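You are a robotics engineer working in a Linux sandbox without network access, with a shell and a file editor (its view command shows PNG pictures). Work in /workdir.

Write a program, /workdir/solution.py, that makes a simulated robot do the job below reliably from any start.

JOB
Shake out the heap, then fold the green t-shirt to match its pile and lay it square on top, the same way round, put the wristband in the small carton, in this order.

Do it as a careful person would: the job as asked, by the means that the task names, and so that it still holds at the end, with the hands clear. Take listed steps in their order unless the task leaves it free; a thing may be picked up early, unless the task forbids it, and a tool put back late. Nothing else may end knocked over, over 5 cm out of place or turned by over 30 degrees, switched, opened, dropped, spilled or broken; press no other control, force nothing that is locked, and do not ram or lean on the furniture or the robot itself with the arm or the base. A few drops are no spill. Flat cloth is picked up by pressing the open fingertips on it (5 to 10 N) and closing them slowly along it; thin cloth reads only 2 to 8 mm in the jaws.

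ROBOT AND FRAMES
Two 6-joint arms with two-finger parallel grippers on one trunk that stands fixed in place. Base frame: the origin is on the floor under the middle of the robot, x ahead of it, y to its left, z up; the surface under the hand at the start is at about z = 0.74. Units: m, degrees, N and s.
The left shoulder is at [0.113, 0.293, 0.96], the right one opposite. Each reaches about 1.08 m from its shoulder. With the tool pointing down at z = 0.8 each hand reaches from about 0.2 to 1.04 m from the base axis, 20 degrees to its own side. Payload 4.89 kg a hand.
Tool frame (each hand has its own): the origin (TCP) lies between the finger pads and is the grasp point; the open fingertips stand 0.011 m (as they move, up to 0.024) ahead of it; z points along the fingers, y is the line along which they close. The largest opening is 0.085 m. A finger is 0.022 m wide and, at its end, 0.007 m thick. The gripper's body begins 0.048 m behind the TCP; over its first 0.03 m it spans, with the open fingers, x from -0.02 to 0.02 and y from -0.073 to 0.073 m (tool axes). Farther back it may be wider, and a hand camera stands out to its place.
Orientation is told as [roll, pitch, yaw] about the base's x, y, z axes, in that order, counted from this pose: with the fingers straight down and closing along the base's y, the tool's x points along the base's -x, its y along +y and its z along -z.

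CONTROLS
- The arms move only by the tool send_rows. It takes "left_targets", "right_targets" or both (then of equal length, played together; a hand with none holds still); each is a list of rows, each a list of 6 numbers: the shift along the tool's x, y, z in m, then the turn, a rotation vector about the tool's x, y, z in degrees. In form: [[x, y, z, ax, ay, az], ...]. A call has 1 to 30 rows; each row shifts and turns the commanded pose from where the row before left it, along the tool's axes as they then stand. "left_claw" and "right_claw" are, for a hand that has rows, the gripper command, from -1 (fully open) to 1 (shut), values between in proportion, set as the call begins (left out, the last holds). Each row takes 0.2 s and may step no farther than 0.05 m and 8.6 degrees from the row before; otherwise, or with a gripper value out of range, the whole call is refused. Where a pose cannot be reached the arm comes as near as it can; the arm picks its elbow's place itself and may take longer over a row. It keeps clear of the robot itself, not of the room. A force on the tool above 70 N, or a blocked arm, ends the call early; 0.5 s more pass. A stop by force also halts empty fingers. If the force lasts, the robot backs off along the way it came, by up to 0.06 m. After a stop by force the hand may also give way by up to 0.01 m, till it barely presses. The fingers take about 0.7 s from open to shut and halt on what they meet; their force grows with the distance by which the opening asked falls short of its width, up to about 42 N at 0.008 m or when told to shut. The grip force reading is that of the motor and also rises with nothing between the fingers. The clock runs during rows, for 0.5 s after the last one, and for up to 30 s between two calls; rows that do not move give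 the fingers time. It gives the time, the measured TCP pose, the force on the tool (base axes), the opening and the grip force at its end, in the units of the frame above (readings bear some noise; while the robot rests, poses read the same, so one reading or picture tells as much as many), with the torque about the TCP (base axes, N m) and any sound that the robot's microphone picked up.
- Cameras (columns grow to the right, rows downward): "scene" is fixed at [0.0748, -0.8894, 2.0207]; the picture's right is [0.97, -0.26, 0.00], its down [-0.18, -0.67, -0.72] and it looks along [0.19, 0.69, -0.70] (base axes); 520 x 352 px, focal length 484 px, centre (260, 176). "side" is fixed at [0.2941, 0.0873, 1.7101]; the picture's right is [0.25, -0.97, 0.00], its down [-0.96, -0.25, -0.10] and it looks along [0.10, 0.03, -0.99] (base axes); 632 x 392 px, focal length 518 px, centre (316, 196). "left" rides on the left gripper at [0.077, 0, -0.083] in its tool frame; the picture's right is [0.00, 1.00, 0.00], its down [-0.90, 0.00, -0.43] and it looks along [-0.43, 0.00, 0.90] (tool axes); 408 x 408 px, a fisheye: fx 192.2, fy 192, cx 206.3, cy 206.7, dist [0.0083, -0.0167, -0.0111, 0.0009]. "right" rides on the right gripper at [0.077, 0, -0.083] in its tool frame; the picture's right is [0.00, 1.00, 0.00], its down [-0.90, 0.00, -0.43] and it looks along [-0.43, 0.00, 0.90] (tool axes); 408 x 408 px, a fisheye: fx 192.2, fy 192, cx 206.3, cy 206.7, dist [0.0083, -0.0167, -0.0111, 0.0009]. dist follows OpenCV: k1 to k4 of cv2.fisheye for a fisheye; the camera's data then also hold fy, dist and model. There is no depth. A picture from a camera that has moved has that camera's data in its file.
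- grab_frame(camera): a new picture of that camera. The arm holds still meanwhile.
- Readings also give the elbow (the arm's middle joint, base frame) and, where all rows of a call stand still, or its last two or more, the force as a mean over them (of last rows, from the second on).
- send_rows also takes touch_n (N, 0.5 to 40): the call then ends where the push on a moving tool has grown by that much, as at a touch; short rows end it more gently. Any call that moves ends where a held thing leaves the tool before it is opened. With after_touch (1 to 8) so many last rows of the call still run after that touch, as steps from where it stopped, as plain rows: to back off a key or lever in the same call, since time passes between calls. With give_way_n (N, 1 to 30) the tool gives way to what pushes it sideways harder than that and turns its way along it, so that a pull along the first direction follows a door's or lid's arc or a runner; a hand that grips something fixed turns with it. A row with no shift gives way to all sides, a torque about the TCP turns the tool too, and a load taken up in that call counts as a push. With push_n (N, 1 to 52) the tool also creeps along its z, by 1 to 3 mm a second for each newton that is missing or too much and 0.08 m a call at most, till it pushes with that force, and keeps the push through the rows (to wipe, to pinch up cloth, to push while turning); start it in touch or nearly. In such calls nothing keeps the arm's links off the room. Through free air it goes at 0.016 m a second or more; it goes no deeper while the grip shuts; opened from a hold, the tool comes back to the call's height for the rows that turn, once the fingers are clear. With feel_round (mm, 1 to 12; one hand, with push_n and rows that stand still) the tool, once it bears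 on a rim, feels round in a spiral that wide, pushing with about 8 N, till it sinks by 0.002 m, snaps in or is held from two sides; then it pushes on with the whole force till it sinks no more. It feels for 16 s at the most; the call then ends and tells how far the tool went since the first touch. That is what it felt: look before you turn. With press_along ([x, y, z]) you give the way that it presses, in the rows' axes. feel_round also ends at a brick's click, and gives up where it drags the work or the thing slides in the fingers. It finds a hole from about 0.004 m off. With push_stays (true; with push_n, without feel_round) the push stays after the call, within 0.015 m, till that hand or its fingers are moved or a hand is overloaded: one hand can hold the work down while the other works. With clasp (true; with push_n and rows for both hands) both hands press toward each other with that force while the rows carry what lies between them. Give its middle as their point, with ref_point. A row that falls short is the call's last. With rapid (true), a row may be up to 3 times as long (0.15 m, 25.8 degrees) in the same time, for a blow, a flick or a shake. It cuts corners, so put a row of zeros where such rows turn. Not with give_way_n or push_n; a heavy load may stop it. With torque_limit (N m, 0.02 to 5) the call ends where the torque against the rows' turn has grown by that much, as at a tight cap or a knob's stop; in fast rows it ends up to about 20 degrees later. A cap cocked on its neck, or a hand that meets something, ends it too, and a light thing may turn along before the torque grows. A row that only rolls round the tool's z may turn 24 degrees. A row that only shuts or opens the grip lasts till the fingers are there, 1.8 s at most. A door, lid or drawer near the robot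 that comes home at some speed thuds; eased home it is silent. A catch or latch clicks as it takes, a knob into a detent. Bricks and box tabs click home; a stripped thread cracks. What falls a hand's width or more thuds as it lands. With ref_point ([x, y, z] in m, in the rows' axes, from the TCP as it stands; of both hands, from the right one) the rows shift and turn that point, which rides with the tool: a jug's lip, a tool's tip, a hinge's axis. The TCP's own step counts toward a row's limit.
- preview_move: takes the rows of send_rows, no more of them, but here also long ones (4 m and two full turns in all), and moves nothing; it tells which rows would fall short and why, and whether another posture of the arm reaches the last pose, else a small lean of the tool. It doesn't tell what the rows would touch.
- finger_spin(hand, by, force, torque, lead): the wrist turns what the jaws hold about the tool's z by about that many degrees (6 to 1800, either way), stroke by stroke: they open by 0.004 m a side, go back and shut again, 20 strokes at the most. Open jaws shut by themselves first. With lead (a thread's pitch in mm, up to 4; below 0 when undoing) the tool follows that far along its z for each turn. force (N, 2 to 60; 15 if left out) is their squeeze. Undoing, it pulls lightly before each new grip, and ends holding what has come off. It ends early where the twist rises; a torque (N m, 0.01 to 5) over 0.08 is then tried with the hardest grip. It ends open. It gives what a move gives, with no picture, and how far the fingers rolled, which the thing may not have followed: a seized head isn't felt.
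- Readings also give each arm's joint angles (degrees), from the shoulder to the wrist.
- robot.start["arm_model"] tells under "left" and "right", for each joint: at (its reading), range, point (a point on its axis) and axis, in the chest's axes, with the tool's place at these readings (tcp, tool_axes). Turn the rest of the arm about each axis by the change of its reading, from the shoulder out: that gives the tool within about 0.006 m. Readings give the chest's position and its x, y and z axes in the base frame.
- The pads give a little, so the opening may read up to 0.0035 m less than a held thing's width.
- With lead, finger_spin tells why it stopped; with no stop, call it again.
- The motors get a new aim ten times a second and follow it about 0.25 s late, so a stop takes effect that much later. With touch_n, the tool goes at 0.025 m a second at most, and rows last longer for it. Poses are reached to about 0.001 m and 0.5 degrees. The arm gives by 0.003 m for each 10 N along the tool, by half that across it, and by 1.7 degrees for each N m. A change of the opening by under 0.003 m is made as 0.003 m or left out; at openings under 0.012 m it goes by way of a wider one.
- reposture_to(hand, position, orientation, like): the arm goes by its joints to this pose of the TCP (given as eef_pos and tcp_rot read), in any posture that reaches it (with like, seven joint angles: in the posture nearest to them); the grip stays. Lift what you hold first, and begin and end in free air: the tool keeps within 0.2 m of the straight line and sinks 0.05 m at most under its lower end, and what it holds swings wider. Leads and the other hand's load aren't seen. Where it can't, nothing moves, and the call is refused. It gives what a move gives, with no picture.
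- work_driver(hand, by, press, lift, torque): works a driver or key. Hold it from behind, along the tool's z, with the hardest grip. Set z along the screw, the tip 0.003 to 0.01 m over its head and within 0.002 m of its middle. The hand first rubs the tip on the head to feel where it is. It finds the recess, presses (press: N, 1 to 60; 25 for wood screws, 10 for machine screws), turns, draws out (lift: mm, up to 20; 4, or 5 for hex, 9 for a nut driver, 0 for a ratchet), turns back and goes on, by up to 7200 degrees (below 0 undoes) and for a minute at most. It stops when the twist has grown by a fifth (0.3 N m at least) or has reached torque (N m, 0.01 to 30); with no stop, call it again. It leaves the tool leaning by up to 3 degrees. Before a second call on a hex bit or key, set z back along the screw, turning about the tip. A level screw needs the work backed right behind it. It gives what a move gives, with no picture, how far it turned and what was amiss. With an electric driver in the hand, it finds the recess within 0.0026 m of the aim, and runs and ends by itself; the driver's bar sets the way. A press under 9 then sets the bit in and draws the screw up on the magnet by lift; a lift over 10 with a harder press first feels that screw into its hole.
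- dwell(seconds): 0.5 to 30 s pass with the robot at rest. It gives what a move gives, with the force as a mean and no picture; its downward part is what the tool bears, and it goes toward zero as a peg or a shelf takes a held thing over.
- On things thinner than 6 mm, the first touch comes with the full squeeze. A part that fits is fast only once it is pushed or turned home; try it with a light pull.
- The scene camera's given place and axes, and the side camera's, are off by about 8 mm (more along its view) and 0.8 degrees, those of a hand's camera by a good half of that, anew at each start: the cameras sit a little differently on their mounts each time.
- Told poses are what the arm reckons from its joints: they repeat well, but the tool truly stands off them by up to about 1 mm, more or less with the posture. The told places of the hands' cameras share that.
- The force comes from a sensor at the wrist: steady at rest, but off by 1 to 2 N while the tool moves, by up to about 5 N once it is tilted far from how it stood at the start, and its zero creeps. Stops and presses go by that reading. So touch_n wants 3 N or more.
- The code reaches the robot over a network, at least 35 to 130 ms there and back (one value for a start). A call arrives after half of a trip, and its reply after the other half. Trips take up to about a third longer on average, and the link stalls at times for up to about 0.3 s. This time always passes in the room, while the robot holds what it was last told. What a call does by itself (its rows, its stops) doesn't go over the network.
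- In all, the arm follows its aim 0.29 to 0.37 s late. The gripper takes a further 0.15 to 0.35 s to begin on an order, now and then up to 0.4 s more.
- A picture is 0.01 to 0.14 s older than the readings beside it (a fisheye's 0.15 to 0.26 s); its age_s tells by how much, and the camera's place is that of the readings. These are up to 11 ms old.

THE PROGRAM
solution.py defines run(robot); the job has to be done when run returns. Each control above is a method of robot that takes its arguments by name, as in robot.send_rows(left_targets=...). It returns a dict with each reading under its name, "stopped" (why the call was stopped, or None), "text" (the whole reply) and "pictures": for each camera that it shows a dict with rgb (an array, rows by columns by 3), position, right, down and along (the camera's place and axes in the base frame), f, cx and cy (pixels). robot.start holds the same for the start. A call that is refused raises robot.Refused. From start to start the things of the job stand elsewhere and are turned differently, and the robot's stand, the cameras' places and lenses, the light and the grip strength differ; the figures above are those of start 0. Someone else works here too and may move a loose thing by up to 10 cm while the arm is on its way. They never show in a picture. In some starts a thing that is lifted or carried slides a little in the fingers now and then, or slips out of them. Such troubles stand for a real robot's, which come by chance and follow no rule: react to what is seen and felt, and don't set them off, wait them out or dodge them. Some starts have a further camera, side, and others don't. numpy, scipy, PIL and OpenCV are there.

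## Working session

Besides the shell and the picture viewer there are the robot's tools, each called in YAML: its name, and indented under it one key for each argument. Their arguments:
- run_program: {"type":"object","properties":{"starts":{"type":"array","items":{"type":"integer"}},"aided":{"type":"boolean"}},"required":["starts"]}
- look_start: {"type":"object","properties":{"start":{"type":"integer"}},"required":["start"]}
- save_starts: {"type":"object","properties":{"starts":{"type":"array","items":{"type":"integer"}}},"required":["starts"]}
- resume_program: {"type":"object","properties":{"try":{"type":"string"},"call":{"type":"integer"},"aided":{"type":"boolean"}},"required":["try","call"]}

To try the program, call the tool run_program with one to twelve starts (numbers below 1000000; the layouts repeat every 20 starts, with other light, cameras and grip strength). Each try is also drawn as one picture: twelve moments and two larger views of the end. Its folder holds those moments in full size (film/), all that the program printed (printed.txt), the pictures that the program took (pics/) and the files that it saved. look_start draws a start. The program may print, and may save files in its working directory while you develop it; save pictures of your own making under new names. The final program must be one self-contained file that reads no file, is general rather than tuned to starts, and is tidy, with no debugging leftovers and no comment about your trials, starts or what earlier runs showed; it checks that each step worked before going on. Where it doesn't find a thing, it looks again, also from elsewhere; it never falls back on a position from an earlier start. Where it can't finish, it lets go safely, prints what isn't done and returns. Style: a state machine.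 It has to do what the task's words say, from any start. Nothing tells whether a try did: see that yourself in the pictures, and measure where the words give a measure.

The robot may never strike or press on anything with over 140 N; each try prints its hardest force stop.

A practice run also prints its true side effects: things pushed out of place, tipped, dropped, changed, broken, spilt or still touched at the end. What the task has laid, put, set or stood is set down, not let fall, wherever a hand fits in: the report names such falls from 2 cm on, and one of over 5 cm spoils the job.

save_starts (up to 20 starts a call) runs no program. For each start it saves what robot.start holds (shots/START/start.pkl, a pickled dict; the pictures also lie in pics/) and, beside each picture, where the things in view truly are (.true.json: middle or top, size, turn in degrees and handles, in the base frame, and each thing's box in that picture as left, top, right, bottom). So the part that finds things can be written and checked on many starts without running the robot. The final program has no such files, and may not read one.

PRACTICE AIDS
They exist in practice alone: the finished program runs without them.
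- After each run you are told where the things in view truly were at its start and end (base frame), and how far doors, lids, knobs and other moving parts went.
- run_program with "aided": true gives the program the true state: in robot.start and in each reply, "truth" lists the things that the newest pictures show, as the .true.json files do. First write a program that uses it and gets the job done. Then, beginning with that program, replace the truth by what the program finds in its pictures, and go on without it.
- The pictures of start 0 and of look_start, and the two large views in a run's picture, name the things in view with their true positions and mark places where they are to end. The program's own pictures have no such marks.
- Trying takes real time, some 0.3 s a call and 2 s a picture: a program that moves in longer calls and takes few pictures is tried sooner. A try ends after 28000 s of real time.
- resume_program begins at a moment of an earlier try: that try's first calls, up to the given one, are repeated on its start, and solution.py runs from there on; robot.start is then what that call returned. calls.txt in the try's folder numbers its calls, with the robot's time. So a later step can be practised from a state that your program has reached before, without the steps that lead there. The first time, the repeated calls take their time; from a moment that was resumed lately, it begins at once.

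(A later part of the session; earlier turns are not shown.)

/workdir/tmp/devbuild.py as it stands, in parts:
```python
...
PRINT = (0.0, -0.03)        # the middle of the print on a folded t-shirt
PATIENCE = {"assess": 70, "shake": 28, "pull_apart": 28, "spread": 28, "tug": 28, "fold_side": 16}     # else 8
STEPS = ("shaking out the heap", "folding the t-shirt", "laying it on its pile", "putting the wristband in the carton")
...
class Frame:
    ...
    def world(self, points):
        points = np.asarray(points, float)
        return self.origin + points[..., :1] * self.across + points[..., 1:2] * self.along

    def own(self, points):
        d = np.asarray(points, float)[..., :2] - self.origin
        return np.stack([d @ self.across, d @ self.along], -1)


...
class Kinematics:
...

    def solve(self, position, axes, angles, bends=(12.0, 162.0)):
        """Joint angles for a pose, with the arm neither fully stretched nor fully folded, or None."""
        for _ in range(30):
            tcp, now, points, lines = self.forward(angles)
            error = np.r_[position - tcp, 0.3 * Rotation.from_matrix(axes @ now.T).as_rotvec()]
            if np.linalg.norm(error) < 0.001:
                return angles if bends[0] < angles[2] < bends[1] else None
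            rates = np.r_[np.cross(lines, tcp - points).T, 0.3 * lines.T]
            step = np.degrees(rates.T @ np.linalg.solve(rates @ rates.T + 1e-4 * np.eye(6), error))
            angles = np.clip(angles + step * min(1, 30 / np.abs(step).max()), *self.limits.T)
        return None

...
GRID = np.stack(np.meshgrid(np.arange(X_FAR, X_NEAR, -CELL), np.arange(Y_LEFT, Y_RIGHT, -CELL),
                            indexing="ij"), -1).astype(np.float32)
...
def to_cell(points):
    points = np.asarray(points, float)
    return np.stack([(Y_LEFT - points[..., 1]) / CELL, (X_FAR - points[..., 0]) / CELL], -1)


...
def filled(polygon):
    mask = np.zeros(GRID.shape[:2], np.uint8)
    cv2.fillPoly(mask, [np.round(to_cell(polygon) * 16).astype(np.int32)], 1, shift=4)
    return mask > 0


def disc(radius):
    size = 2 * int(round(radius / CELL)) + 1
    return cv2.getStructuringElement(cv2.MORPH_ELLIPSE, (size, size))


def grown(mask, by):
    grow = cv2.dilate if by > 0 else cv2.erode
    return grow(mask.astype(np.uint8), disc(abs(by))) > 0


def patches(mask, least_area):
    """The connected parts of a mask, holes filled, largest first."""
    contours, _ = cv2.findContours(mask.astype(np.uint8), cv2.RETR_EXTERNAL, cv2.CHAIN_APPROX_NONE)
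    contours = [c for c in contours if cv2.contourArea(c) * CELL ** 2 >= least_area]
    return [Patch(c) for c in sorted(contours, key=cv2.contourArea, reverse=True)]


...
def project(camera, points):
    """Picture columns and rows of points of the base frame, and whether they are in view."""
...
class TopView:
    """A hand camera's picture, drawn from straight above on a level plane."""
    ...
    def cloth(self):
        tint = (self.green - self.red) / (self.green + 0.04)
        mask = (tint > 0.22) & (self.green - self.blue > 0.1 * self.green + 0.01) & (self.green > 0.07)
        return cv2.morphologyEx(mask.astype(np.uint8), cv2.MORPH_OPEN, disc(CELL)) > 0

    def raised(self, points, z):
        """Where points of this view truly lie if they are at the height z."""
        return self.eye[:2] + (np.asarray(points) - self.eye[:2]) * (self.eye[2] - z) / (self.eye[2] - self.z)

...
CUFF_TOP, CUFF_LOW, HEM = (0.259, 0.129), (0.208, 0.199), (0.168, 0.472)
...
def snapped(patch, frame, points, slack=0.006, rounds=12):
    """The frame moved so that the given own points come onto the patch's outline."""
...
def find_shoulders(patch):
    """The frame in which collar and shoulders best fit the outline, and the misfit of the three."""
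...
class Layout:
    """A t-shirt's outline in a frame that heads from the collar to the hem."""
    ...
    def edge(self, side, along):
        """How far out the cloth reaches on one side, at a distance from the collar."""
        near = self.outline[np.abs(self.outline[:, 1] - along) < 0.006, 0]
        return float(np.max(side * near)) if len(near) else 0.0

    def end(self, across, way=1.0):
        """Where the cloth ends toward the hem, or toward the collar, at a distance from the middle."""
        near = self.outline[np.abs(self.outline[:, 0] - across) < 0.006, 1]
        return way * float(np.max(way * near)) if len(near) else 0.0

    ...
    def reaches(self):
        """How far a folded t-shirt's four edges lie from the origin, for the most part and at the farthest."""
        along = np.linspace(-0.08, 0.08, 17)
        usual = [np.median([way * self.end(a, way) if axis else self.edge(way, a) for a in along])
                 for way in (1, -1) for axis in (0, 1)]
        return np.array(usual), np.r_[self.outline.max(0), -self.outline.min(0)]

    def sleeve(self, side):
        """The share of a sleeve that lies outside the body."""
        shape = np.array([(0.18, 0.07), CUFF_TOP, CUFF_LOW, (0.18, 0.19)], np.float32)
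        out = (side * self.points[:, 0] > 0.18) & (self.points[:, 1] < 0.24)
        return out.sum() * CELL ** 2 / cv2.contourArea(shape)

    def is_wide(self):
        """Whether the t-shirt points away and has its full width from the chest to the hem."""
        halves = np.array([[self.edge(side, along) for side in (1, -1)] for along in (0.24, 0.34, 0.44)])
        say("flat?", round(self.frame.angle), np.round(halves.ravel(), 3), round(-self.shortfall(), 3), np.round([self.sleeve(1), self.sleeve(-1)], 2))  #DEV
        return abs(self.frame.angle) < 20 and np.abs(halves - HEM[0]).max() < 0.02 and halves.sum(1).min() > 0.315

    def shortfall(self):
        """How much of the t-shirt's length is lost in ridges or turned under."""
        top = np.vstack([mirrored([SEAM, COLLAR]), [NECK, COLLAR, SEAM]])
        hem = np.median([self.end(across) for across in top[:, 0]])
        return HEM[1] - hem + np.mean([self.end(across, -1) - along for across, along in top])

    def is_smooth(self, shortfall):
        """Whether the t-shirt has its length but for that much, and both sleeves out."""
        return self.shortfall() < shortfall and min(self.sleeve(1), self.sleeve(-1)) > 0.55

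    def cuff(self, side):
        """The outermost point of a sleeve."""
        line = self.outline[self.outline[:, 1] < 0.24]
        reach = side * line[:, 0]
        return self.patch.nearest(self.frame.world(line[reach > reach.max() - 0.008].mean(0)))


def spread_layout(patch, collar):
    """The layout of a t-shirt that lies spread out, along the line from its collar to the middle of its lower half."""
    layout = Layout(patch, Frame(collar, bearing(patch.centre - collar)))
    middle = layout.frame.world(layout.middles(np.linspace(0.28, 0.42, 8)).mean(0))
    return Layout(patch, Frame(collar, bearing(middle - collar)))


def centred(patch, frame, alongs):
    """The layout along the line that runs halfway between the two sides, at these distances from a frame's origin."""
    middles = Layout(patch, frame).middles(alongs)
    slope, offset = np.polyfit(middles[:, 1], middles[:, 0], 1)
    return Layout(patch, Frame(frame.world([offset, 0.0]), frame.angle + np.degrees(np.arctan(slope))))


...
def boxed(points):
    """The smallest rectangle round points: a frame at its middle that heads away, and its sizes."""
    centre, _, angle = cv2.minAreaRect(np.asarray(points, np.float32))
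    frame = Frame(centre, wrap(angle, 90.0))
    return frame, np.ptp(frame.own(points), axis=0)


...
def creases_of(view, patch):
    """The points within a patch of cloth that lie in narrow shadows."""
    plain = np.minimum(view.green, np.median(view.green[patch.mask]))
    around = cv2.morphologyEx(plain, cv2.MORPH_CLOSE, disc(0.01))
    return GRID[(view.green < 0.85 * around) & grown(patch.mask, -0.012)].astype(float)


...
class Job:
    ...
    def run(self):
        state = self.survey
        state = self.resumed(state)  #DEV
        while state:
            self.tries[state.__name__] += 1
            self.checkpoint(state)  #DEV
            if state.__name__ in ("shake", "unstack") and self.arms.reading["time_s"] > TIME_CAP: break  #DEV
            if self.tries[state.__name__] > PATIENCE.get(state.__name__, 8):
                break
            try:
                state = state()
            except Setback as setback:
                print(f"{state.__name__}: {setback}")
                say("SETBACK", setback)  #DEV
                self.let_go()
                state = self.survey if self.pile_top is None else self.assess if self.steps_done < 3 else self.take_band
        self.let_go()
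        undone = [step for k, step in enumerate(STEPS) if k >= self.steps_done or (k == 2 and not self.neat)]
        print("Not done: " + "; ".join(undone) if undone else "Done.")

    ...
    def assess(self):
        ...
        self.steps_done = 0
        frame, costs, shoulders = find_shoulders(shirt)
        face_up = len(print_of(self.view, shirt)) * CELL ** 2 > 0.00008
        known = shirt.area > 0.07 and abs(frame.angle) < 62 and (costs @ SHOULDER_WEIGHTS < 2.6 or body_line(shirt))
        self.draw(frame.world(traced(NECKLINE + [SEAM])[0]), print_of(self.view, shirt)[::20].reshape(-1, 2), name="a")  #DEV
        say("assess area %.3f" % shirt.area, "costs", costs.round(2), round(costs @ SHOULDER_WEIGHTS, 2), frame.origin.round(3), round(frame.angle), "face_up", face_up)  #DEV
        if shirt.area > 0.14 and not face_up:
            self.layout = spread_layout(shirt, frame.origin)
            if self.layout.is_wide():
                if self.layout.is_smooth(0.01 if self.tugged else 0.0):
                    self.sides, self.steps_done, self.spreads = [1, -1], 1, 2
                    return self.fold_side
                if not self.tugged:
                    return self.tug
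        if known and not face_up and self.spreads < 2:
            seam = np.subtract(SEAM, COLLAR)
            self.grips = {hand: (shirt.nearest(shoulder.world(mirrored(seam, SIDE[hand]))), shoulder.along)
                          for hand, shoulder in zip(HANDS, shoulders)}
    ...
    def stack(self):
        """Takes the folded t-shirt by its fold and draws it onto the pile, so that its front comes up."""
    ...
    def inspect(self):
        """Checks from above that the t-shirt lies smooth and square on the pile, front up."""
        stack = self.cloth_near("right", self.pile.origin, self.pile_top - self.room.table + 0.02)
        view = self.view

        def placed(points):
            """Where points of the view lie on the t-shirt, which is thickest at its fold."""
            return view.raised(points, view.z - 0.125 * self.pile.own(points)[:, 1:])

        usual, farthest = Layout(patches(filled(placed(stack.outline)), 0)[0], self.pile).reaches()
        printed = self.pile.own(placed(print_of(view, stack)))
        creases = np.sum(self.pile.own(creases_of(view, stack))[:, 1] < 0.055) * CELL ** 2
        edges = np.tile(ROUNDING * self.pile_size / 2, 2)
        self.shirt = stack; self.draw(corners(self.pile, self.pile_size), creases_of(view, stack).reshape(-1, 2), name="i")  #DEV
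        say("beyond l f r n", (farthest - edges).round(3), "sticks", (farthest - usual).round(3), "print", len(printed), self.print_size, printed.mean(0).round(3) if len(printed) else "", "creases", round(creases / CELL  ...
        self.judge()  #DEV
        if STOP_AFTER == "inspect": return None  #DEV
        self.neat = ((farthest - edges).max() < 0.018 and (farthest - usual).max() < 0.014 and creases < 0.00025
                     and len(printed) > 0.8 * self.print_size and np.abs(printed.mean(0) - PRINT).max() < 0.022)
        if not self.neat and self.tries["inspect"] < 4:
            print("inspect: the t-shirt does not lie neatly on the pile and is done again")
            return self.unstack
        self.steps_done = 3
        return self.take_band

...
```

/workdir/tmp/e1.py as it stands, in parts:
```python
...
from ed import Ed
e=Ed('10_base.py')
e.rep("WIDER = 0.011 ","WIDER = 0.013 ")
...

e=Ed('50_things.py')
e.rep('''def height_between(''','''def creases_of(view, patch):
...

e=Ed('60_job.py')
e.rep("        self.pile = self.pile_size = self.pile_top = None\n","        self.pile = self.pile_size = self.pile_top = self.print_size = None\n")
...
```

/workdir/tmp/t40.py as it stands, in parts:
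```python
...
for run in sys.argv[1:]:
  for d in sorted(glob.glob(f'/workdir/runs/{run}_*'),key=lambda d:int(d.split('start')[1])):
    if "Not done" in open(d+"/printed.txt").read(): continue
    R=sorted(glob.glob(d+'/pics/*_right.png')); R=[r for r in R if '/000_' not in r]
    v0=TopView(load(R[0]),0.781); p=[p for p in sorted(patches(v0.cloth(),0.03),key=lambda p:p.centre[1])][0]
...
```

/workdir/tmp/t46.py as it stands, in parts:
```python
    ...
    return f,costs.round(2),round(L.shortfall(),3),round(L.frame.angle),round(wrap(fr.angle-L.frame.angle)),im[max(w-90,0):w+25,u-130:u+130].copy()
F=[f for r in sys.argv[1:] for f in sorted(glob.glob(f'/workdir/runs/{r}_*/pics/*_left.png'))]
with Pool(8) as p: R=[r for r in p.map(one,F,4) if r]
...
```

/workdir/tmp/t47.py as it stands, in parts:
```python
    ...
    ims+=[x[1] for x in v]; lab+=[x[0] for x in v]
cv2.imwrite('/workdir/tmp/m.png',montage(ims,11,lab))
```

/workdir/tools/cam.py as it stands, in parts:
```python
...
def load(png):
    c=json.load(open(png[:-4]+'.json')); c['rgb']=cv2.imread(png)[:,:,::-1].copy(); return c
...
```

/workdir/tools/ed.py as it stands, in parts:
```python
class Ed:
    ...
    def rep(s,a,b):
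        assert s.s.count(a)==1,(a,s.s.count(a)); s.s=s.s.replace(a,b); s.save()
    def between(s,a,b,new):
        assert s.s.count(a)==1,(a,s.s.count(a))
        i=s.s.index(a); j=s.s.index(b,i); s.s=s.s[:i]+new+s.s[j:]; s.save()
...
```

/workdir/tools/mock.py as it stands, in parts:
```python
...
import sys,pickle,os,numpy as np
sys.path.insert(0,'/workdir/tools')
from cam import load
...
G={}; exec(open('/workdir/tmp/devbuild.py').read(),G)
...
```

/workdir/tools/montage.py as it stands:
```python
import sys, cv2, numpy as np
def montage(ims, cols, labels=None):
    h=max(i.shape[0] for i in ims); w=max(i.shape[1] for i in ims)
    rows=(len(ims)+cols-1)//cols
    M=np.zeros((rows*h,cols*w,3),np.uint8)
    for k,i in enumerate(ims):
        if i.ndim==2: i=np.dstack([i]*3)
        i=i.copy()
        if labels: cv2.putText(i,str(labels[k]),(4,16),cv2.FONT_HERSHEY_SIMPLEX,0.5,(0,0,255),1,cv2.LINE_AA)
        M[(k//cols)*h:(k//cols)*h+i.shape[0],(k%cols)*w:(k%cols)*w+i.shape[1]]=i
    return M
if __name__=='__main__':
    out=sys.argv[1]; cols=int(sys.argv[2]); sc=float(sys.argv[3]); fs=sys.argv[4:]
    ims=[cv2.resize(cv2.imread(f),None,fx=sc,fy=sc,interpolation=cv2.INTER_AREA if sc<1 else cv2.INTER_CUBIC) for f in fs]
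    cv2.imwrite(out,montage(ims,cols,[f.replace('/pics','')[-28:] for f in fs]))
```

```bash
cd /workdir; cat > tmp/t48.py <<'E'
# all stack pictures (accepted and rejected) with crease counts for several rims
import sys,os,glob; sys.path.insert(0,'/workdir/tools')
from mock import *
from montage import montage
globals().update(G); R=[]
for run in sys.argv[1:]:
  for d in sorted(glob.glob(f'/workdir/runs/{run}_*')):
    F=[r for r in sorted(glob.glob(d+'/pics/*_right.png')) if '/000_' not in r]
    v0=TopView(load(F[0]),0.781); p=[p for p in sorted(patches(v0.cloth(),0.03),key=lambda p:p.centre[1])][0]
    fr,size=boxed(p.outline); fr=centred(p,fr,np.linspace(-0.08,0.08,17)).frame
    pics=[F[i+1] for i in range(3,len(F)-1) if abs(load(F[i])['position'][2]-1.183)<0.008 and load(F[i])['position'][1]>-0.2]
    for f in pics:
      c=load(f); v=TopView(c,0.801); s=min(patches(v.cloth(),0.008),key=lambda p:np.linalg.norm(p.centre-fr.origin))
      placed=lambda q:v.raised(q,v.z-0.125*fr.own(q)[:,1:])
      us,fa=Layout(patches(filled(placed(s.outline)),0)[0],fr).reaches(); ed=np.tile([0.1075,0.122],2)
      plain=np.minimum(v.green,np.median(v.green[s.mask])); around=cv2.morphologyEx(plain,cv2.MORPH_CLOSE,disc(0.01))
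      n=[int(np.sum(fr.own(GRID[(v.green<k*around)&grown(s.mask,-r)].astype(float))[:,1]<0.055)) for k,r in ((0.85,0.012),(0.85,0.008),(0.88,0.008))]
      a=np.stack(np.meshgrid(np.linspace(0.15,-0.15,200),np.linspace(0.15,-0.15,200)),-1)
      w=fr.world(a); col,row,_=project(c,np.dstack([w,0.801-0.125*np.clip(a[...,1],-0.12,0.12)]).astype('f4'))
      im=cv2.remap(np.asarray(c['rgb'])[:,:,::-1].copy(),col.astype('f4'),row.astype('f4'),cv2.INTER_CUBIC)
      R.append((n,d[-3:]+('' if f==F[-1] else 'x'),(1000*(fa-us)).round().astype(int),(1000*(fa-ed)).round().astype(int),im))
R.sort(key=lambda r:-r[0][1])
for r in R: print(*r[:4])
cv2.imwrite('/workdir/tmp/m.png',montage([r[4] for r in R[:32]],8,['%s %d %d'%(r[1],*r[0][:2]) for r in R[:32]]))
E
timeout 550 python tmp/t48.py 034 035 036 038 039
```

```text
[84, 84, 160] 163x [4 7 2 2] [-1 14  6  6]
[73, 73, 126] 232x [9 5 1 3] [-2 -8 -3 11]
[50, 50, 86] 165x [14  4  2  8] [ 0  3 -4  3]
[19, 32, 81] 151 [2 8 5 4] [-12  11  11   5]
[15, 29, 53] 180 [10  8  5  7] [ 4  5  3 10]
[1, 22, 53] 140 [5 7 6 3] [-1  0  3  2]
[3, 12, 22] 168 [9 7 3 3] [ 4 11  0  3]
[11, 11, 53] 185 [ 8 13  1  3] [12  7 -7 -1]
[6, 6, 23] 163 [2 8 2 3] [-5 10 -2  6]
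[5, 5, 26] 175 [7 5 2 2] [ 0  6 -6  2]
[5, 5, 26] 177 [ 9 10  4  4] [ 9  4 -4  4]
[0, 4, 16] 279 [ 7 10  1  1] [ -5  -2 -11   1]
[1, 1, 25] 174 [ 5 11  1  4] [5 7 2 8]
[0, 0, 0] 141 [4 8 3 4] [-6  0  6  8]
[0, 0, 0] 144 [4 6 3 4] [-9  3  0  1]
[0, 0, 0] 146 [5 5 5 4] [-8 -9 -1  8]
[0, 0, 0] 148 [3 9 8 1] [-7 14 17  1]
[0, 0, 0] 150 [4 5 1 3] [-6  4 -3  7]
[0, 0, 0] 152 [2 8 3 1] [-3  1 -2  6]
[0, 0, 0] 153 [7 7 2 8] [ 0  2  5 13]
[0, 0, 0] 154 [4 5 4 6] [-11  -1   5   3]
[0, 0, 0] 156 [ 8 12  3  3] [-1  4  4  1]
[0, 0, 0] 157 [4 6 1 4] [-1  6  1 -5]
[0, 0, 0] 160 [3 8 5 5] [ 5 11  3  4]
[0, 0, 0] 161 [3 7 7 2] [-2 -3  0  3]
[0, 0, 0] 162 [2 9 4 1] [-8  4 -1 -2]
[0, 0, 5] 163 [8 9 4 2] [13 12 -4  0]
[0, 0, 4] 164 [9 7 2 4] [-1  3 -7  3]
[0, 0, 0] 165 [5 8 4 3] [-2  9 -6  0]
[0, 0, 0] 166 [11 11  1  5] [11  7 -9  1]
[0, 0, 0] 167 [4 7 2 2] [-1  9 -2  0]
[0, 0, 0] 169 [ 5 11  2  5] [-3 12 -4  1]
[0, 0, 0] 170 [3 6 3 6] [-2  1 -3  3]
[0, 0, 0] 171 [6 8 1 6] [ 0 11 -1  0]
[0, 0, 29] 172 [ 9 12  1  5] [  7   9 -10   1]
[0, 0, 0] 173 [4 9 1 6] [2 8 3 7]
[0, 0, 0] 174 [ 5 11  2  6] [ 8 11 -7 14]
[0, 0, 4] 176 [9 7 7 5] [-1  6 -3  1]
[0, 0, 0] 178 [3 4 5 6] [-6  1 -8  2]
[0, 0, 0] 179 [8 9 3 4] [ 7  7 -1 -4]
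[0, 0, 0] 232 [ 9 12  2  2] [-4  1 -7  1]
[0, 0, 10] 237x [6 7 2 5] [-9 13  0  0]
[0, 0, 8] 237 [ 9 10  2  8] [-2 12 -4  5]
[0, 0, 0] 253 [9 9 2 6] [ 3  5 -9  2]
[0, 0, 0] 160 [2 8 2 5] [-2  3 -7  8]
[0, 0, 0] 161 [6 6 3 6] [ 5  2 -1  3]
[0, 0, 0] 162 [9 9 1 2] [13 11 -8  2]
[0, 0, 0] 165 [7 4 7 1] [-6  9  6  6]
[0, 0, 31] 170 [3 8 8 5] [-9  4  6  5]
[0, 0, 0] 173 [ 3  9  2 10] [-2  9 -7  9]
[0, 0, 0] 179 [ 8 10  2  3] [ 6  1 -2  3]
[0, 0, 0] 232 [8 3 2 7] [13 -9 -3  7]
[0, 0, 0] 181 [2 7 7 4] [-7  7 -1  3]
[0, 0, 0] 182 [3 7 5 3] [-2 11  5  3]
[0, 0, 0] 183x [ 7 16  6  1] [-6 16  0 -2]
[0, 0, 0] 183 [9 6 3 5] [10  6  0 -2]
[0, 0, 0] 184 [6 9 2 6] [-2 11 -2  4]
[0, 0, 0] 186 [6 6 2 7] [15  0  1  8]
[0, 0, 0] 187x [11 15  1  5] [ 7 12 -4  6]
[0, 0, 0] 187 [8 4 1 4] [10  2 -2  3]
[0, 0, 0] 188 [11  9  3  3] [-2  3  1  0]
[0, 0, 0] 189 [6 9 6 4] [ 9 11  6  9]
[0, 0, 7] 190 [ 8 12  4  5] [ 8  9 -5  6]
[0, 0, 0] 191 [7 8 3 1] [ 7  3 -3  5]
```

View /workdir/tmp/m.png

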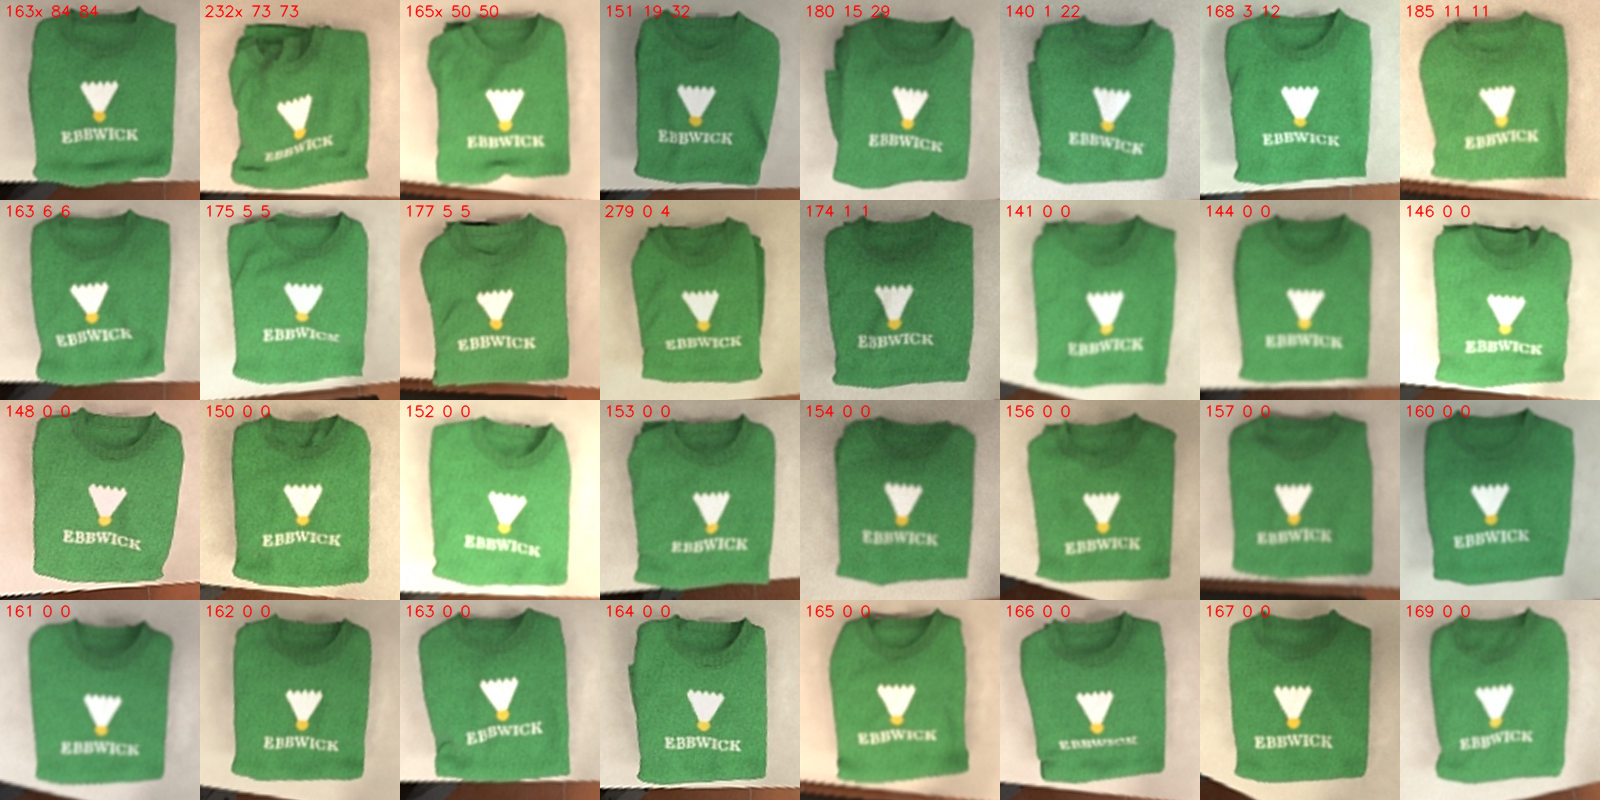

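```bash
cd /workdir; cat > tmp/e.py <<'E'
import sys; sys.path.insert(0,'tools')
from ed import Ed
e=Ed('50_things.py')
e.rep('''    return GRID[(view.green < 0.85 * around) & grown(patch.mask, -0.012)].astype(float)''','''    return GRID[(view.green < 0.85 * around) & grown(patch.mask, -0.008)].astype(float)''')
e=Ed('60_job.py')
e.rep('creases < 0.00025','creases < 0.00008')
e.rep('''            if self.layout.is_wide():
                if self.layout.is_smooth(0.01 if self.tugged else 0.0):''','''            if self.layout.is_wide():
                if self.layout.shortfall() < (0.006 if self.tugged else 0.0):''')
e=Ed('40_shirt.py')
e.rep('''"""Whether the t-shirt points away and has its full width from the chest to the hem."""''','''"""Whether the t-shirt points away, and has both sleeves out and its full width down to the hem."""''')
e.rep('''        return abs(self.frame.angle) < 20 and np.abs(halves - HEM[0]).max() < 0.02 and halves.sum(1).min() > 0.315
''','''        return (abs(self.frame.angle) < 20 and min(self.sleeve(1), self.sleeve(-1)) > 0.55
                and np.abs(halves - HEM[0]).max() < 0.02 and halves.sum(1).min() > 0.315)
''')
e.between('    def is_smooth','    def cuff','')
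e=Ed('10_base.py')
e.rep('{"assess": 70, "shake": 28, "pull_apart": 28, "spread": 28, "tug": 28, "fold_side": 16}     # else 8','{"assess": 110, "shake": 45, "pull_apart": 45, "spread": 30, "tug": 30, "fold_side": 16}    # else 8')
E
python tmp/e.py; python tools/build.py dev tmp/devbuild.py; python - <<'E'
import sys,glob; sys.path.insert(0,'/workdir/tools')
from mock import *
globals().update(G)
F=[r for r in sorted(glob.glob('/workdir/runs/039_start180/pics/*_right.png')) if '/000_' not in r]
ims=[]
for f in (F[-3],F[-1]):
    v=TopView(load(f),0.781); u,w=to_cell([0.444,-0.455]).astype(int)
    ims.append(cv2.resize(np.clip(v.colour[w-90:w+90,u-90:u+90,::-1]*230,0,255).astype('u1'),None,fx=3,fy=3,interpolation=cv2.INTER_CUBIC))
cv2.imwrite('/workdir/tmp/m.png',np.hstack(ims))
E
```

```text
1420 lines
```

View /workdir/tmp/m.png

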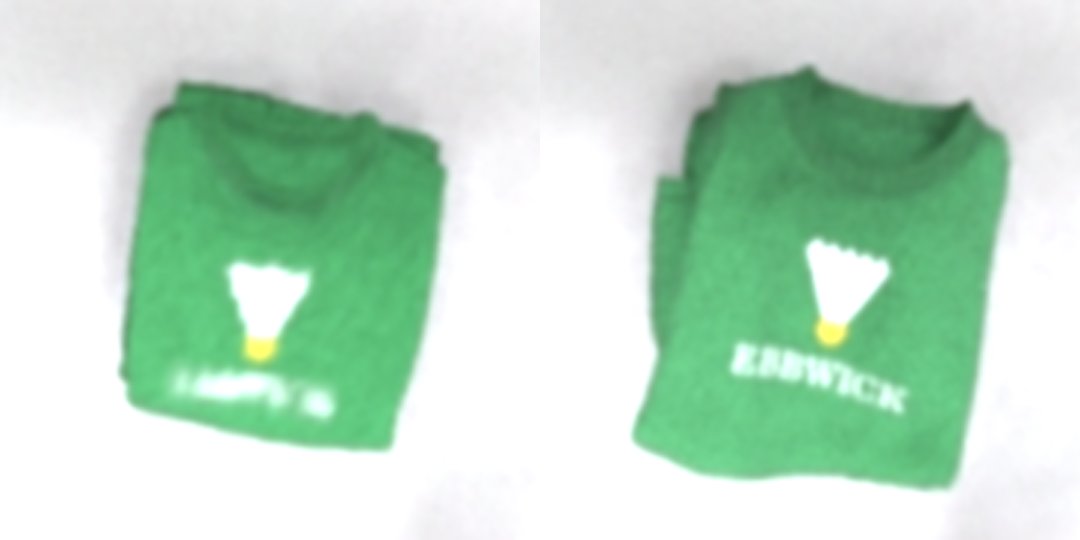

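```bash
cd /workdir; sed -e 's/      R.append((n,/      LL=Layout(patches(filled(placed(s.outline)),0)[0],fr); E=np.array([[LL.edge(sd,a) for a in np.linspace(-0.08,0.08,33)] for sd in (1,-1)]); n=[n[1],int(round(1000*np.abs(E[:,2:]-E[:,:-2]).max())),(1000*np.ptp(E,axis=1)).round().astype(int).tolist()]\n      R.append((n,/' -e 's/R\[:32\]/R[:16]/g' tmp/t48.py > tmp/t49.py; timeout 550 python tmp/t49.py 033 034 035 036 038 039 | head -40
```

```text
[0, 265, [300, 11]] 129x [1166   56    2    3] [1138  134    3  -40]
[0, 205, [235, 11]] 139x [1133   41    3    5] [1102   98    3  -37]
[0, 190, [213, 10]] 123x [1012   10    2    4] [975  82   7 -36]
[0, 178, [205, 10]] 125x [1067   94    2    3] [1051  176   -4  -35]
[0, 166, [198, 10]] 135x [1080   22    3    4] [1053  110    1  -36]
[0, 158, [187, 9]] 137x [859  22   2   3] [828  97  -3 -38]
[0, 147, [177, 10]] 133x [954  21   3   4] [922  96   2 -38]
[0, 129, [214, 13]] 122x [1083   36    3    4] [1051  122    3  -43]
[0, 112, [265, 25]] 132x [1049   85    3    5] [1008  139   12  -47]
[0, 102, [181, 112]] 127x [1098   75    3    3] [1066  156    5  -48]
[0, 74, [101, 10]] 120x [1139    9    2    4] [1106   85    6  -37]
[0, 72, [101, 10]] 137x [1005   21    3    3] [974  98  -3 -38]
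[0, 69, [98, 14]] 138x [884  26   3   4] [856 113  -3 -44]
[29, 11, [18, 7]] 180 [10  8  5  7] [ 4  5  3 10]
[22, 7, [18, 11]] 140 [5 7 6 3] [-1  0  3  2]
[0, 7, [17, 4]] 164 [9 7 2 4] [-1  3 -7  3]
[0, 7, [13, 8]] 176 [9 7 7 5] [-1  6 -3  1]
[0, 6, [25, 2]] 172 [ 9 12  1  5] [  7   9 -10   1]
[0, 5, [16, 7]] 153 [7 7 2 8] [ 0  2  5 13]
[73, 5, [18, 4]] 232x [9 5 1 3] [-2 -8 -3 11]
[4, 5, [18, 9]] 279 [ 7 10  1  1] [ -5  -2 -11   1]
[0, 5, [16, 5]] 188 [11  9  3  3] [-2  3  1  0]
[0, 4, [13, 5]] 144 [4 6 3 4] [-9  3  0  1]
[0, 4, [26, 6]] 163 [8 9 4 2] [13 12 -4  0]
[0, 4, [24, 4]] 166 [11 11  1  5] [11  7 -9  1]
[12, 4, [16, 8]] 168 [9 7 3 3] [ 4 11  0  3]
[0, 4, [19, 6]] 179 [8 9 3 4] [ 7  7 -1 -4]
[0, 4, [20, 5]] 253 [9 9 2 6] [ 3  5 -9  2]
[50, 4, [17, 5]] 165x [14  4  2  8] [ 0  3 -4  3]
[0, 4, [20, 3]] 179 [ 8 10  2  3] [ 6  1 -2  3]
[0, 4, [24, 9]] 232 [8 3 2 7] [13 -9 -3  7]
[11, 4, [24, 4]] 185 [ 8 13  1  3] [12  7 -7 -1]
[0, 3, [9, 10]] 141 [4 8 3 4] [-6  0  6  8]
[0, 3, [9, 7]] 146 [5 5 5 4] [-8 -9 -1  8]
[0, 3, [4, 21]] 148 [3 9 8 1] [-7 14 17  1]
[32, 3, [3, 21]] 151 [2 8 5 4] [-12  11  11   5]
[0, 3, [16, 5]] 156 [ 8 12  3  3] [-1  4  4  1]
[0, 3, [14, 11]] 160 [3 8 5 5] [ 5 11  3  4]
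[0, 3, [4, 11]] 162 [2 9 4 1] [-8  4 -1 -2]
[0, 3, [13, 6]] 165 [5 8 4 3] [-2  9 -6  0]
```

View /workdir/tmp/m.png

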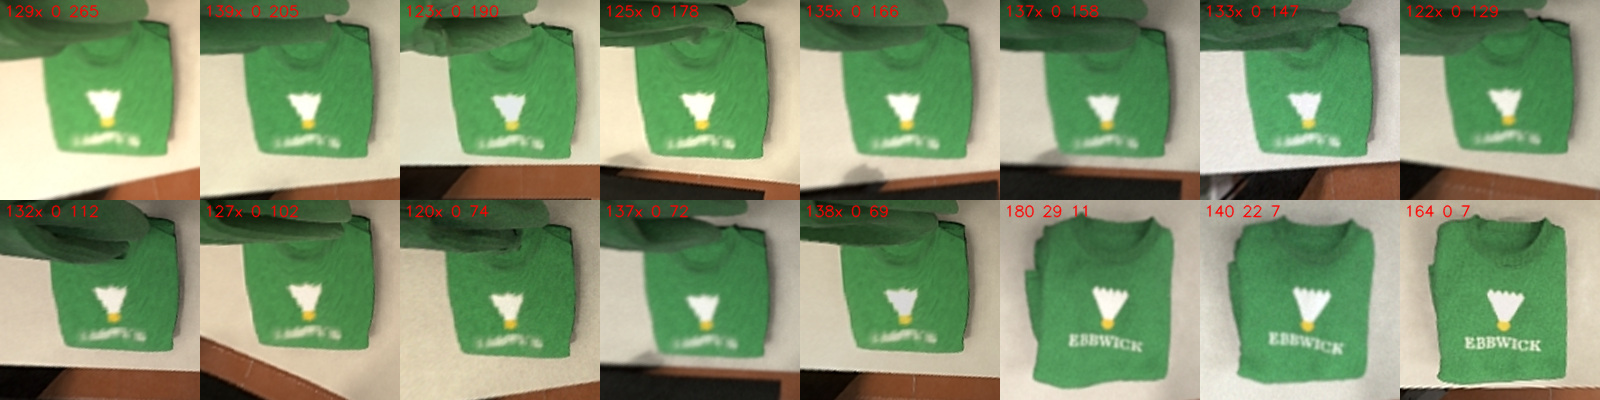

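```bash
cd /workdir; cat > tmp/t50.py <<'E'
import sys,os,glob; sys.path.insert(0,'/workdir/tools')
from mock import *
globals().update(G); G['say']=lambda *a:None
for run in sys.argv[1:]:
  A=[];P=[]
  for d in sorted(glob.glob(f'/workdir/runs/{run}_*')):
    if 'Not done' in open(d+'/printed.txt').read(): continue
    F=[r for r in sorted(glob.glob(d+'/pics/*_right.png')) if '/000_' not in r]
    v0=TopView(load(F[-3]),0.781); p=[p for p in sorted(patches(v0.cloth(),0.03),key=lambda p:p.centre[1])][0]
    fr,size=boxed(p.outline); fr=centred(p,fr,np.linspace(-0.08,0.08,17)).frame
    import re
    v=TopView(load(F[-1]),0.801); s=min(patches(v.cloth(),0.008),key=lambda p:np.linalg.norm(p.centre-fr.origin))
    placed=lambda q:v.raised(q,v.z-0.125*fr.own(q)[:,1:])
    L=Layout(patches(filled(placed(s.outline)),0)[0],fr); al=np.linspace(-0.1,0.08,10)
    E=np.array([[L.edge(sd,a) for a in al] for sd in (1,-1)]); P.append(E)
    mid=np.degrees(np.polyfit(al,(E[0]-E[1])/2,1)[0]); ac=np.linspace(-0.08,0.08,9)
    near=-np.degrees(np.polyfit(ac,[L.end(a,-1) for a in ac],1)[0])
    A.append((mid,near))
  A=np.array(A); print(run,'mid',A[:,0].round(1),A[:,0].mean().round(1),'\n    near',A[:,1].round(1),A[:,1].mean().round(1)); print((1000*np.mean(P,0)).round())
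E
python tmp/t50.py 034 035 036 038 039; grep -h "^pile" runs/038_*/log.txt | awk 'NR%6==0' | cut -c1-150 | head -20
```

```text
034 mid [ 0.5 -0.7  1.3 -0.  -4.3  0.3 -4.   0.8  0.7 -0.5  1.8  2.1] -0.2 
    near [ 0.8  0.5  1.2  1.4 -1.6 -1.3 -2.8 -2.   2.6  1.   0.8  0.2] 0.1
[[ 95.  93.  93.  95.  97.  98.  99. 101. 101. 100.]
 [100. 103. 104. 106. 107. 107. 108. 110. 111. 109.]]
035 mid [ 0.1 -0.1 -1.6  5.4  2.4  2.3  5.1  1.3  1.4  1.1  0.6  1.3] 1.6 
    near [ 3.   1.  -0.4  0.7  3.1  3.8  4.7  1.5  3.6  3.1  2.9  2.8] 2.5
[[ 95.  95.  96.  99. 101. 104. 106. 108. 108. 106.]
 [ 98.  99.  99. 101. 101. 101. 102. 102. 103. 102.]]
036 mid [ 4.   0.1  2.4 -0.1  1.8  2.7  1.4  3.4  2.1  1.3] 1.9 
    near [ 3.7  1.3  4.9  2.9  4.6  1.   1.2  3.3  4.4 -0.6] 2.7
[[ 93.  93.  94.  96.  99. 101. 104. 107. 107. 104.]
 [ 96.  97.  97.  99.  99.  99.  99. 100. 101. 100.]]
038 mid [ 0.4  3.   2.6  0.5 -1.2 -1.6  1.1  1.9  0.6  4.6  2.9  5.5] 1.7 
    near [ 4.2  2.9  3.   5.4 -0.5  3.   4.4  2.9  3.2  2.9  2.1  4.4] 3.2
[[ 97.  96.  98.  99. 102. 104. 106. 108. 109. 107.]
 [100. 100. 101. 102. 103. 102. 102. 103. 104. 103.]]
039 mid [-0.1 -1.6 -1.2  1.5  2.   3.1  3.9  1.3  0.7  1.   4.4  2.3] 1.4 
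    near [4.  2.6 0.8 2.  3.1 1.4 3.5 2.  2.5 2.9 4.9 0.6] 2.5
[[100.  98.  99. 101. 104. 106. 109. 112. 111. 109.]
 [100. 101. 101. 102. 103. 104. 104. 105. 106. 104.]]
pile [ 0.446 -0.455] -9.1 [0.204 0.227] [([0.445, -0.455, 0.771], -8.0), ([0.455, -0.459, 0.75], -11.0)]
pile [ 0.426 -0.431] 14.4 [0.204 0.226] [([0.425, -0.429, 0.771], 15.0), ([0.435, -0.417, 0.75], 12.0)]
pile [ 0.475 -0.447] 8.1 [0.205 0.227] [([0.474, -0.447, 0.771], 9.0), ([0.486, -0.435, 0.75], 7.0)]
pile [ 0.395 -0.435] 0.3 [0.202 0.23 ] [([0.392, -0.433, 0.771], 0.0), ([0.401, -0.43, 0.75], -3.0)]
pile [ 0.395 -0.435] 0.3 [0.202 0.23 ] [([0.392, -0.433, 0.771], 0.0), ([0.401, -0.43, 0.75], -3.0)]
pile [ 0.367 -0.448] 6.8 [0.204 0.23 ] [([0.363, -0.447, 0.771], 7.0), ([0.375, -0.437, 0.75], 4.0)]
pile [ 0.367 -0.448] 6.7 [0.204 0.229] [([0.363, -0.447, 0.771], 7.0), ([0.375, -0.437, 0.75], 4.0)]
pile [ 0.408 -0.47 ] 7.0 [0.202 0.228] [([0.411, -0.461, 0.771], 7.0), ([0.424, -0.452, 0.75], 4.0)]
pile [ 0.415 -0.464] 6.9 [0.203 0.226] [([0.411, -0.461, 0.771], 7.0), ([0.424, -0.452, 0.75], 4.0)]
pile [ 0.414 -0.464] 6.9 [0.203 0.227] [([0.411, -0.461, 0.771], 7.0), ([0.424, -0.452, 0.75], 4.0)]
pile [ 0.448 -0.338] -4.3 [0.204 0.226] [([0.447, -0.336, 0.771], -4.0), ([0.456, -0.336, 0.75], -6.0)]
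pile [ 0.441 -0.421] -7.9 [0.205 0.227] [([0.44, -0.42, 0.771], -7.0), ([0.449, -0.424, 0.75], -10.0)]
pile [ 0.37  -0.433] -5.5 [0.206 0.228] [([0.365, -0.432, 0.771], -5.0), ([0.374, -0.434, 0.75], -8.0)]
pile [ 0.369 -0.432] -5.6 [0.206 0.227] [([0.365, -0.432, 0.771], -5.0), ([0.374, -0.434, 0.75], -8.0)]
pile [ 0.354 -0.43 ] 2.7 [0.206 0.228] [([0.35, -0.429, 0.771], 3.0)]
pile [ 0.354 -0.43 ] 2.7 [0.204 0.228] [([0.35, -0.429, 0.771], 3.0), ([0.361, -0.423, 0.75], 1.0)]
pile [ 0.435 -0.464] -6.1 [0.204 0.227] [([0.433, -0.463, 0.771], -6.0), ([0.442, -0.465, 0.75], -8.0)]
pile [ 0.436 -0.464] -6.0 [0.204 0.228] [([0.433, -0.463, 0.771], -6.0), ([0.442, -0.465, 0.75], -8.0)]
pile [ 0.419 -0.441] 2.0 [0.204 0.226] [([0.415, -0.44, 0.771], 2.0), ([0.424, -0.435, 0.75], 0.0)]
```

```bash
cd /workdir; cat > tmp/t51.py <<'E'
# cuff position before a side fold against the crease that came out
import sys,os,glob; sys.path.insert(0,'/workdir/tools')
from mock import *
from multiprocessing import Pool
globals().update(G); G['say']=lambda *a:None
def shirt(f):
    c=load(f); v=TopView(c,0.743); m=v.cloth()&(GRID[...,1]>c['position'][1]-0.385)
    return patches(grown(grown(m,-0.004),0.004),0.05)[0]
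def one(d):
    if 'Not done' in open(d+'/printed.txt').read(): return
    Rr=sorted(glob.glob(d+'/pics/*_right.png'),key=lambda f:int(f.split('/')[-1].split('_')[0])); n=int(Rr[-3].split('/')[-1].split('_')[0])
    F=sorted([f for f in glob.glob(d+'/pics/*_left.png') if int(f.split('/')[-1].split('_')[0])<n],key=lambda f:int(f.split('/')[-1].split('_')[0]))[-4:]
    s=shirt(F[0]); fr,costs,_=find_shoulders(s); L=spread_layout(s,fr.origin); out=[]
    for side,f in ((1,F[1]),(-1,F[2])):
        cuff=L.frame.own(L.cuff(side)); s=shirt(f); ac,al=L.outline.T
        stays=(side*ac<0)|((side*ac<0.118-0.05)&(al>0.3)); L=Layout(s,snapped(s,L.frame,L.outline[stays][::3]))
        out.append((abs(cuff[0]),cuff[1],*[L.edge(side,a) for a in (0.06,0.1,0.16,0.24,0.34,0.44)]))
    return out
D=[d for r in sys.argv[1:] for d in sorted(glob.glob(f'/workdir/runs/{r}_*'))]
with Pool(2) as p: R=np.array([r for r in p.map(one,D) if r])*1000
np.set_printoptions(linewidth=200,suppress=True)
for k in (0,1):
    X=R[:,k]; X=X[np.argsort(X[:,0])]; print(X.round().astype(int)); fl=X[:,2]-X[:,4]
    print('mean',X.mean(0).round(),'flare',fl.mean().round(1),fl.std().round(1),'corr',[np.corrcoef(X[:,j],fl)[0,1].round(2) for j in (0,1)],np.linalg.lstsq(np.c_[X[:,:2]-[259,129],np.ones(len(X))],fl,rcond=None)[0].round(2))
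E
python tmp/t51.py 038 039 036
```

```text
[[216 145 117 113 104 103 102  95]
 [216 163 117 113 107 106 105 103]
 [218 157 129 122 110 108 106 104]
 [219 134 122 117 108 107 107 103]
 [225 127 119 109 102 100  99 100]
 [239 136 136 124 112 108 108 102]
 [246 131 105 108 102 100 104 103]
 [246 141 110 108 101 101 105  98]
 [247 121 120 121 121 123 130 132]
 [248 124 108 114 105 104 106 103]
 [248 132 123 123 121 121 114 107]
 [248 129 118 115 109 106 101  97]
 [248 128 117 114 109 106 106 105]
 [248 124 107 109 101  98  99  96]
 [249 127 113 113 106 102 105 103]
 [249 126 126 118 109 108 109 104]
 [252 118 122 119 113 110 108 108]
 [258 129 114 115 112 112 112 112]
 [260 113 128 123 113 111 107  99]
 [260 102 119 116 111 110 111 112]
 [260 139 119 118 112 109 109 105]
 [262 112 107 108 102 100 101 106]
 [262 119 117 115 111 106 103  97]
 [263 115 114 113 108 105 104  94]
 [263 118 110 109 105 104 110 111]
 [264 117 111 110 107 102 101 103]
 [265 135 104 106 102 101 100  99]
 [266 107 111 117 113 110 119 120]
 [268 122 115 113 107 105 106 109]
 [272 116 116 113 109 105 101 103]
 [273 118 125 123 115 114 110 104]
 [274  98 118 120 116 119 127 132]
 [276 121 112 110 108 105 104 101]
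 [276 113 111 108 103 102 101 102]]
mean [253. 125. 117. 115. 109. 107. 107. 105.] flare 7.9 5.6 corr [np.float64(-0.54), np.float64(0.41)] [-0.18 -0.    6.73]
[[227 164 113 113 110 108 109 110]
 [227 141 105 105 102 100 103 106]
 [229 119 112 110 108 104 103 101]
 [229 128 109 109 105 105 106 103]
 [230 133 106 106 107 104 103  99]
 [240 117 121 122 120 118 112 106]
 [245 114 106 106 103 105 105 102]
 [246 112 118 115 110 108 109 110]
 [253 130 114 113 109 105 101 104]
 [256 123 118 117 117 116 113 107]
 [258 123 103 103  98  96  95  96]
 [258 122 118 116 115 112 105  98]
 [258  99 110 107 104  99  97  93]
 [259 123 107 105 103 102  99  89]
 [260 132 117 111 106 105 107 107]
 [261 124 106 105 107 107 113 101]
 [262 129 105 106 103 102 100  94]
 [263 121 114 114 109 107 109 101]
 [264 135 112 111 109 109 103  98]
 [264  97 108 105 101  97  97  98]
 [264 132 114 113 107 106 103 105]
 [264 132 106 104 105 106 104  99]
 [265 132 112 113 108 106 111 111]
 [265 115 103 105 102  97  97  96]
 [265 131 114 114 112 113 114 114]
 [265 113 108 108 104  99 102 102]
 [266 127 105 104 100  98  98  96]
 [269 120 103 102  98  96  97  93]
 [270 126 122 120 118 115 110 104]
 [273 132 117 115 112 112 111 108]
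 [274 123 110 109 107 106 104 104]
 [304 149 115 112 103  94  91  89]
 [308 149 108 103  95  91  83  75]
 [316 133 106 104  98  95  90  85]]
mean [260. 126. 111. 110. 106. 104. 103. 100.] flare 4.4 3.2 corr [np.float64(0.56), np.float64(0.16)] [0.09 0.02 4.32]
```

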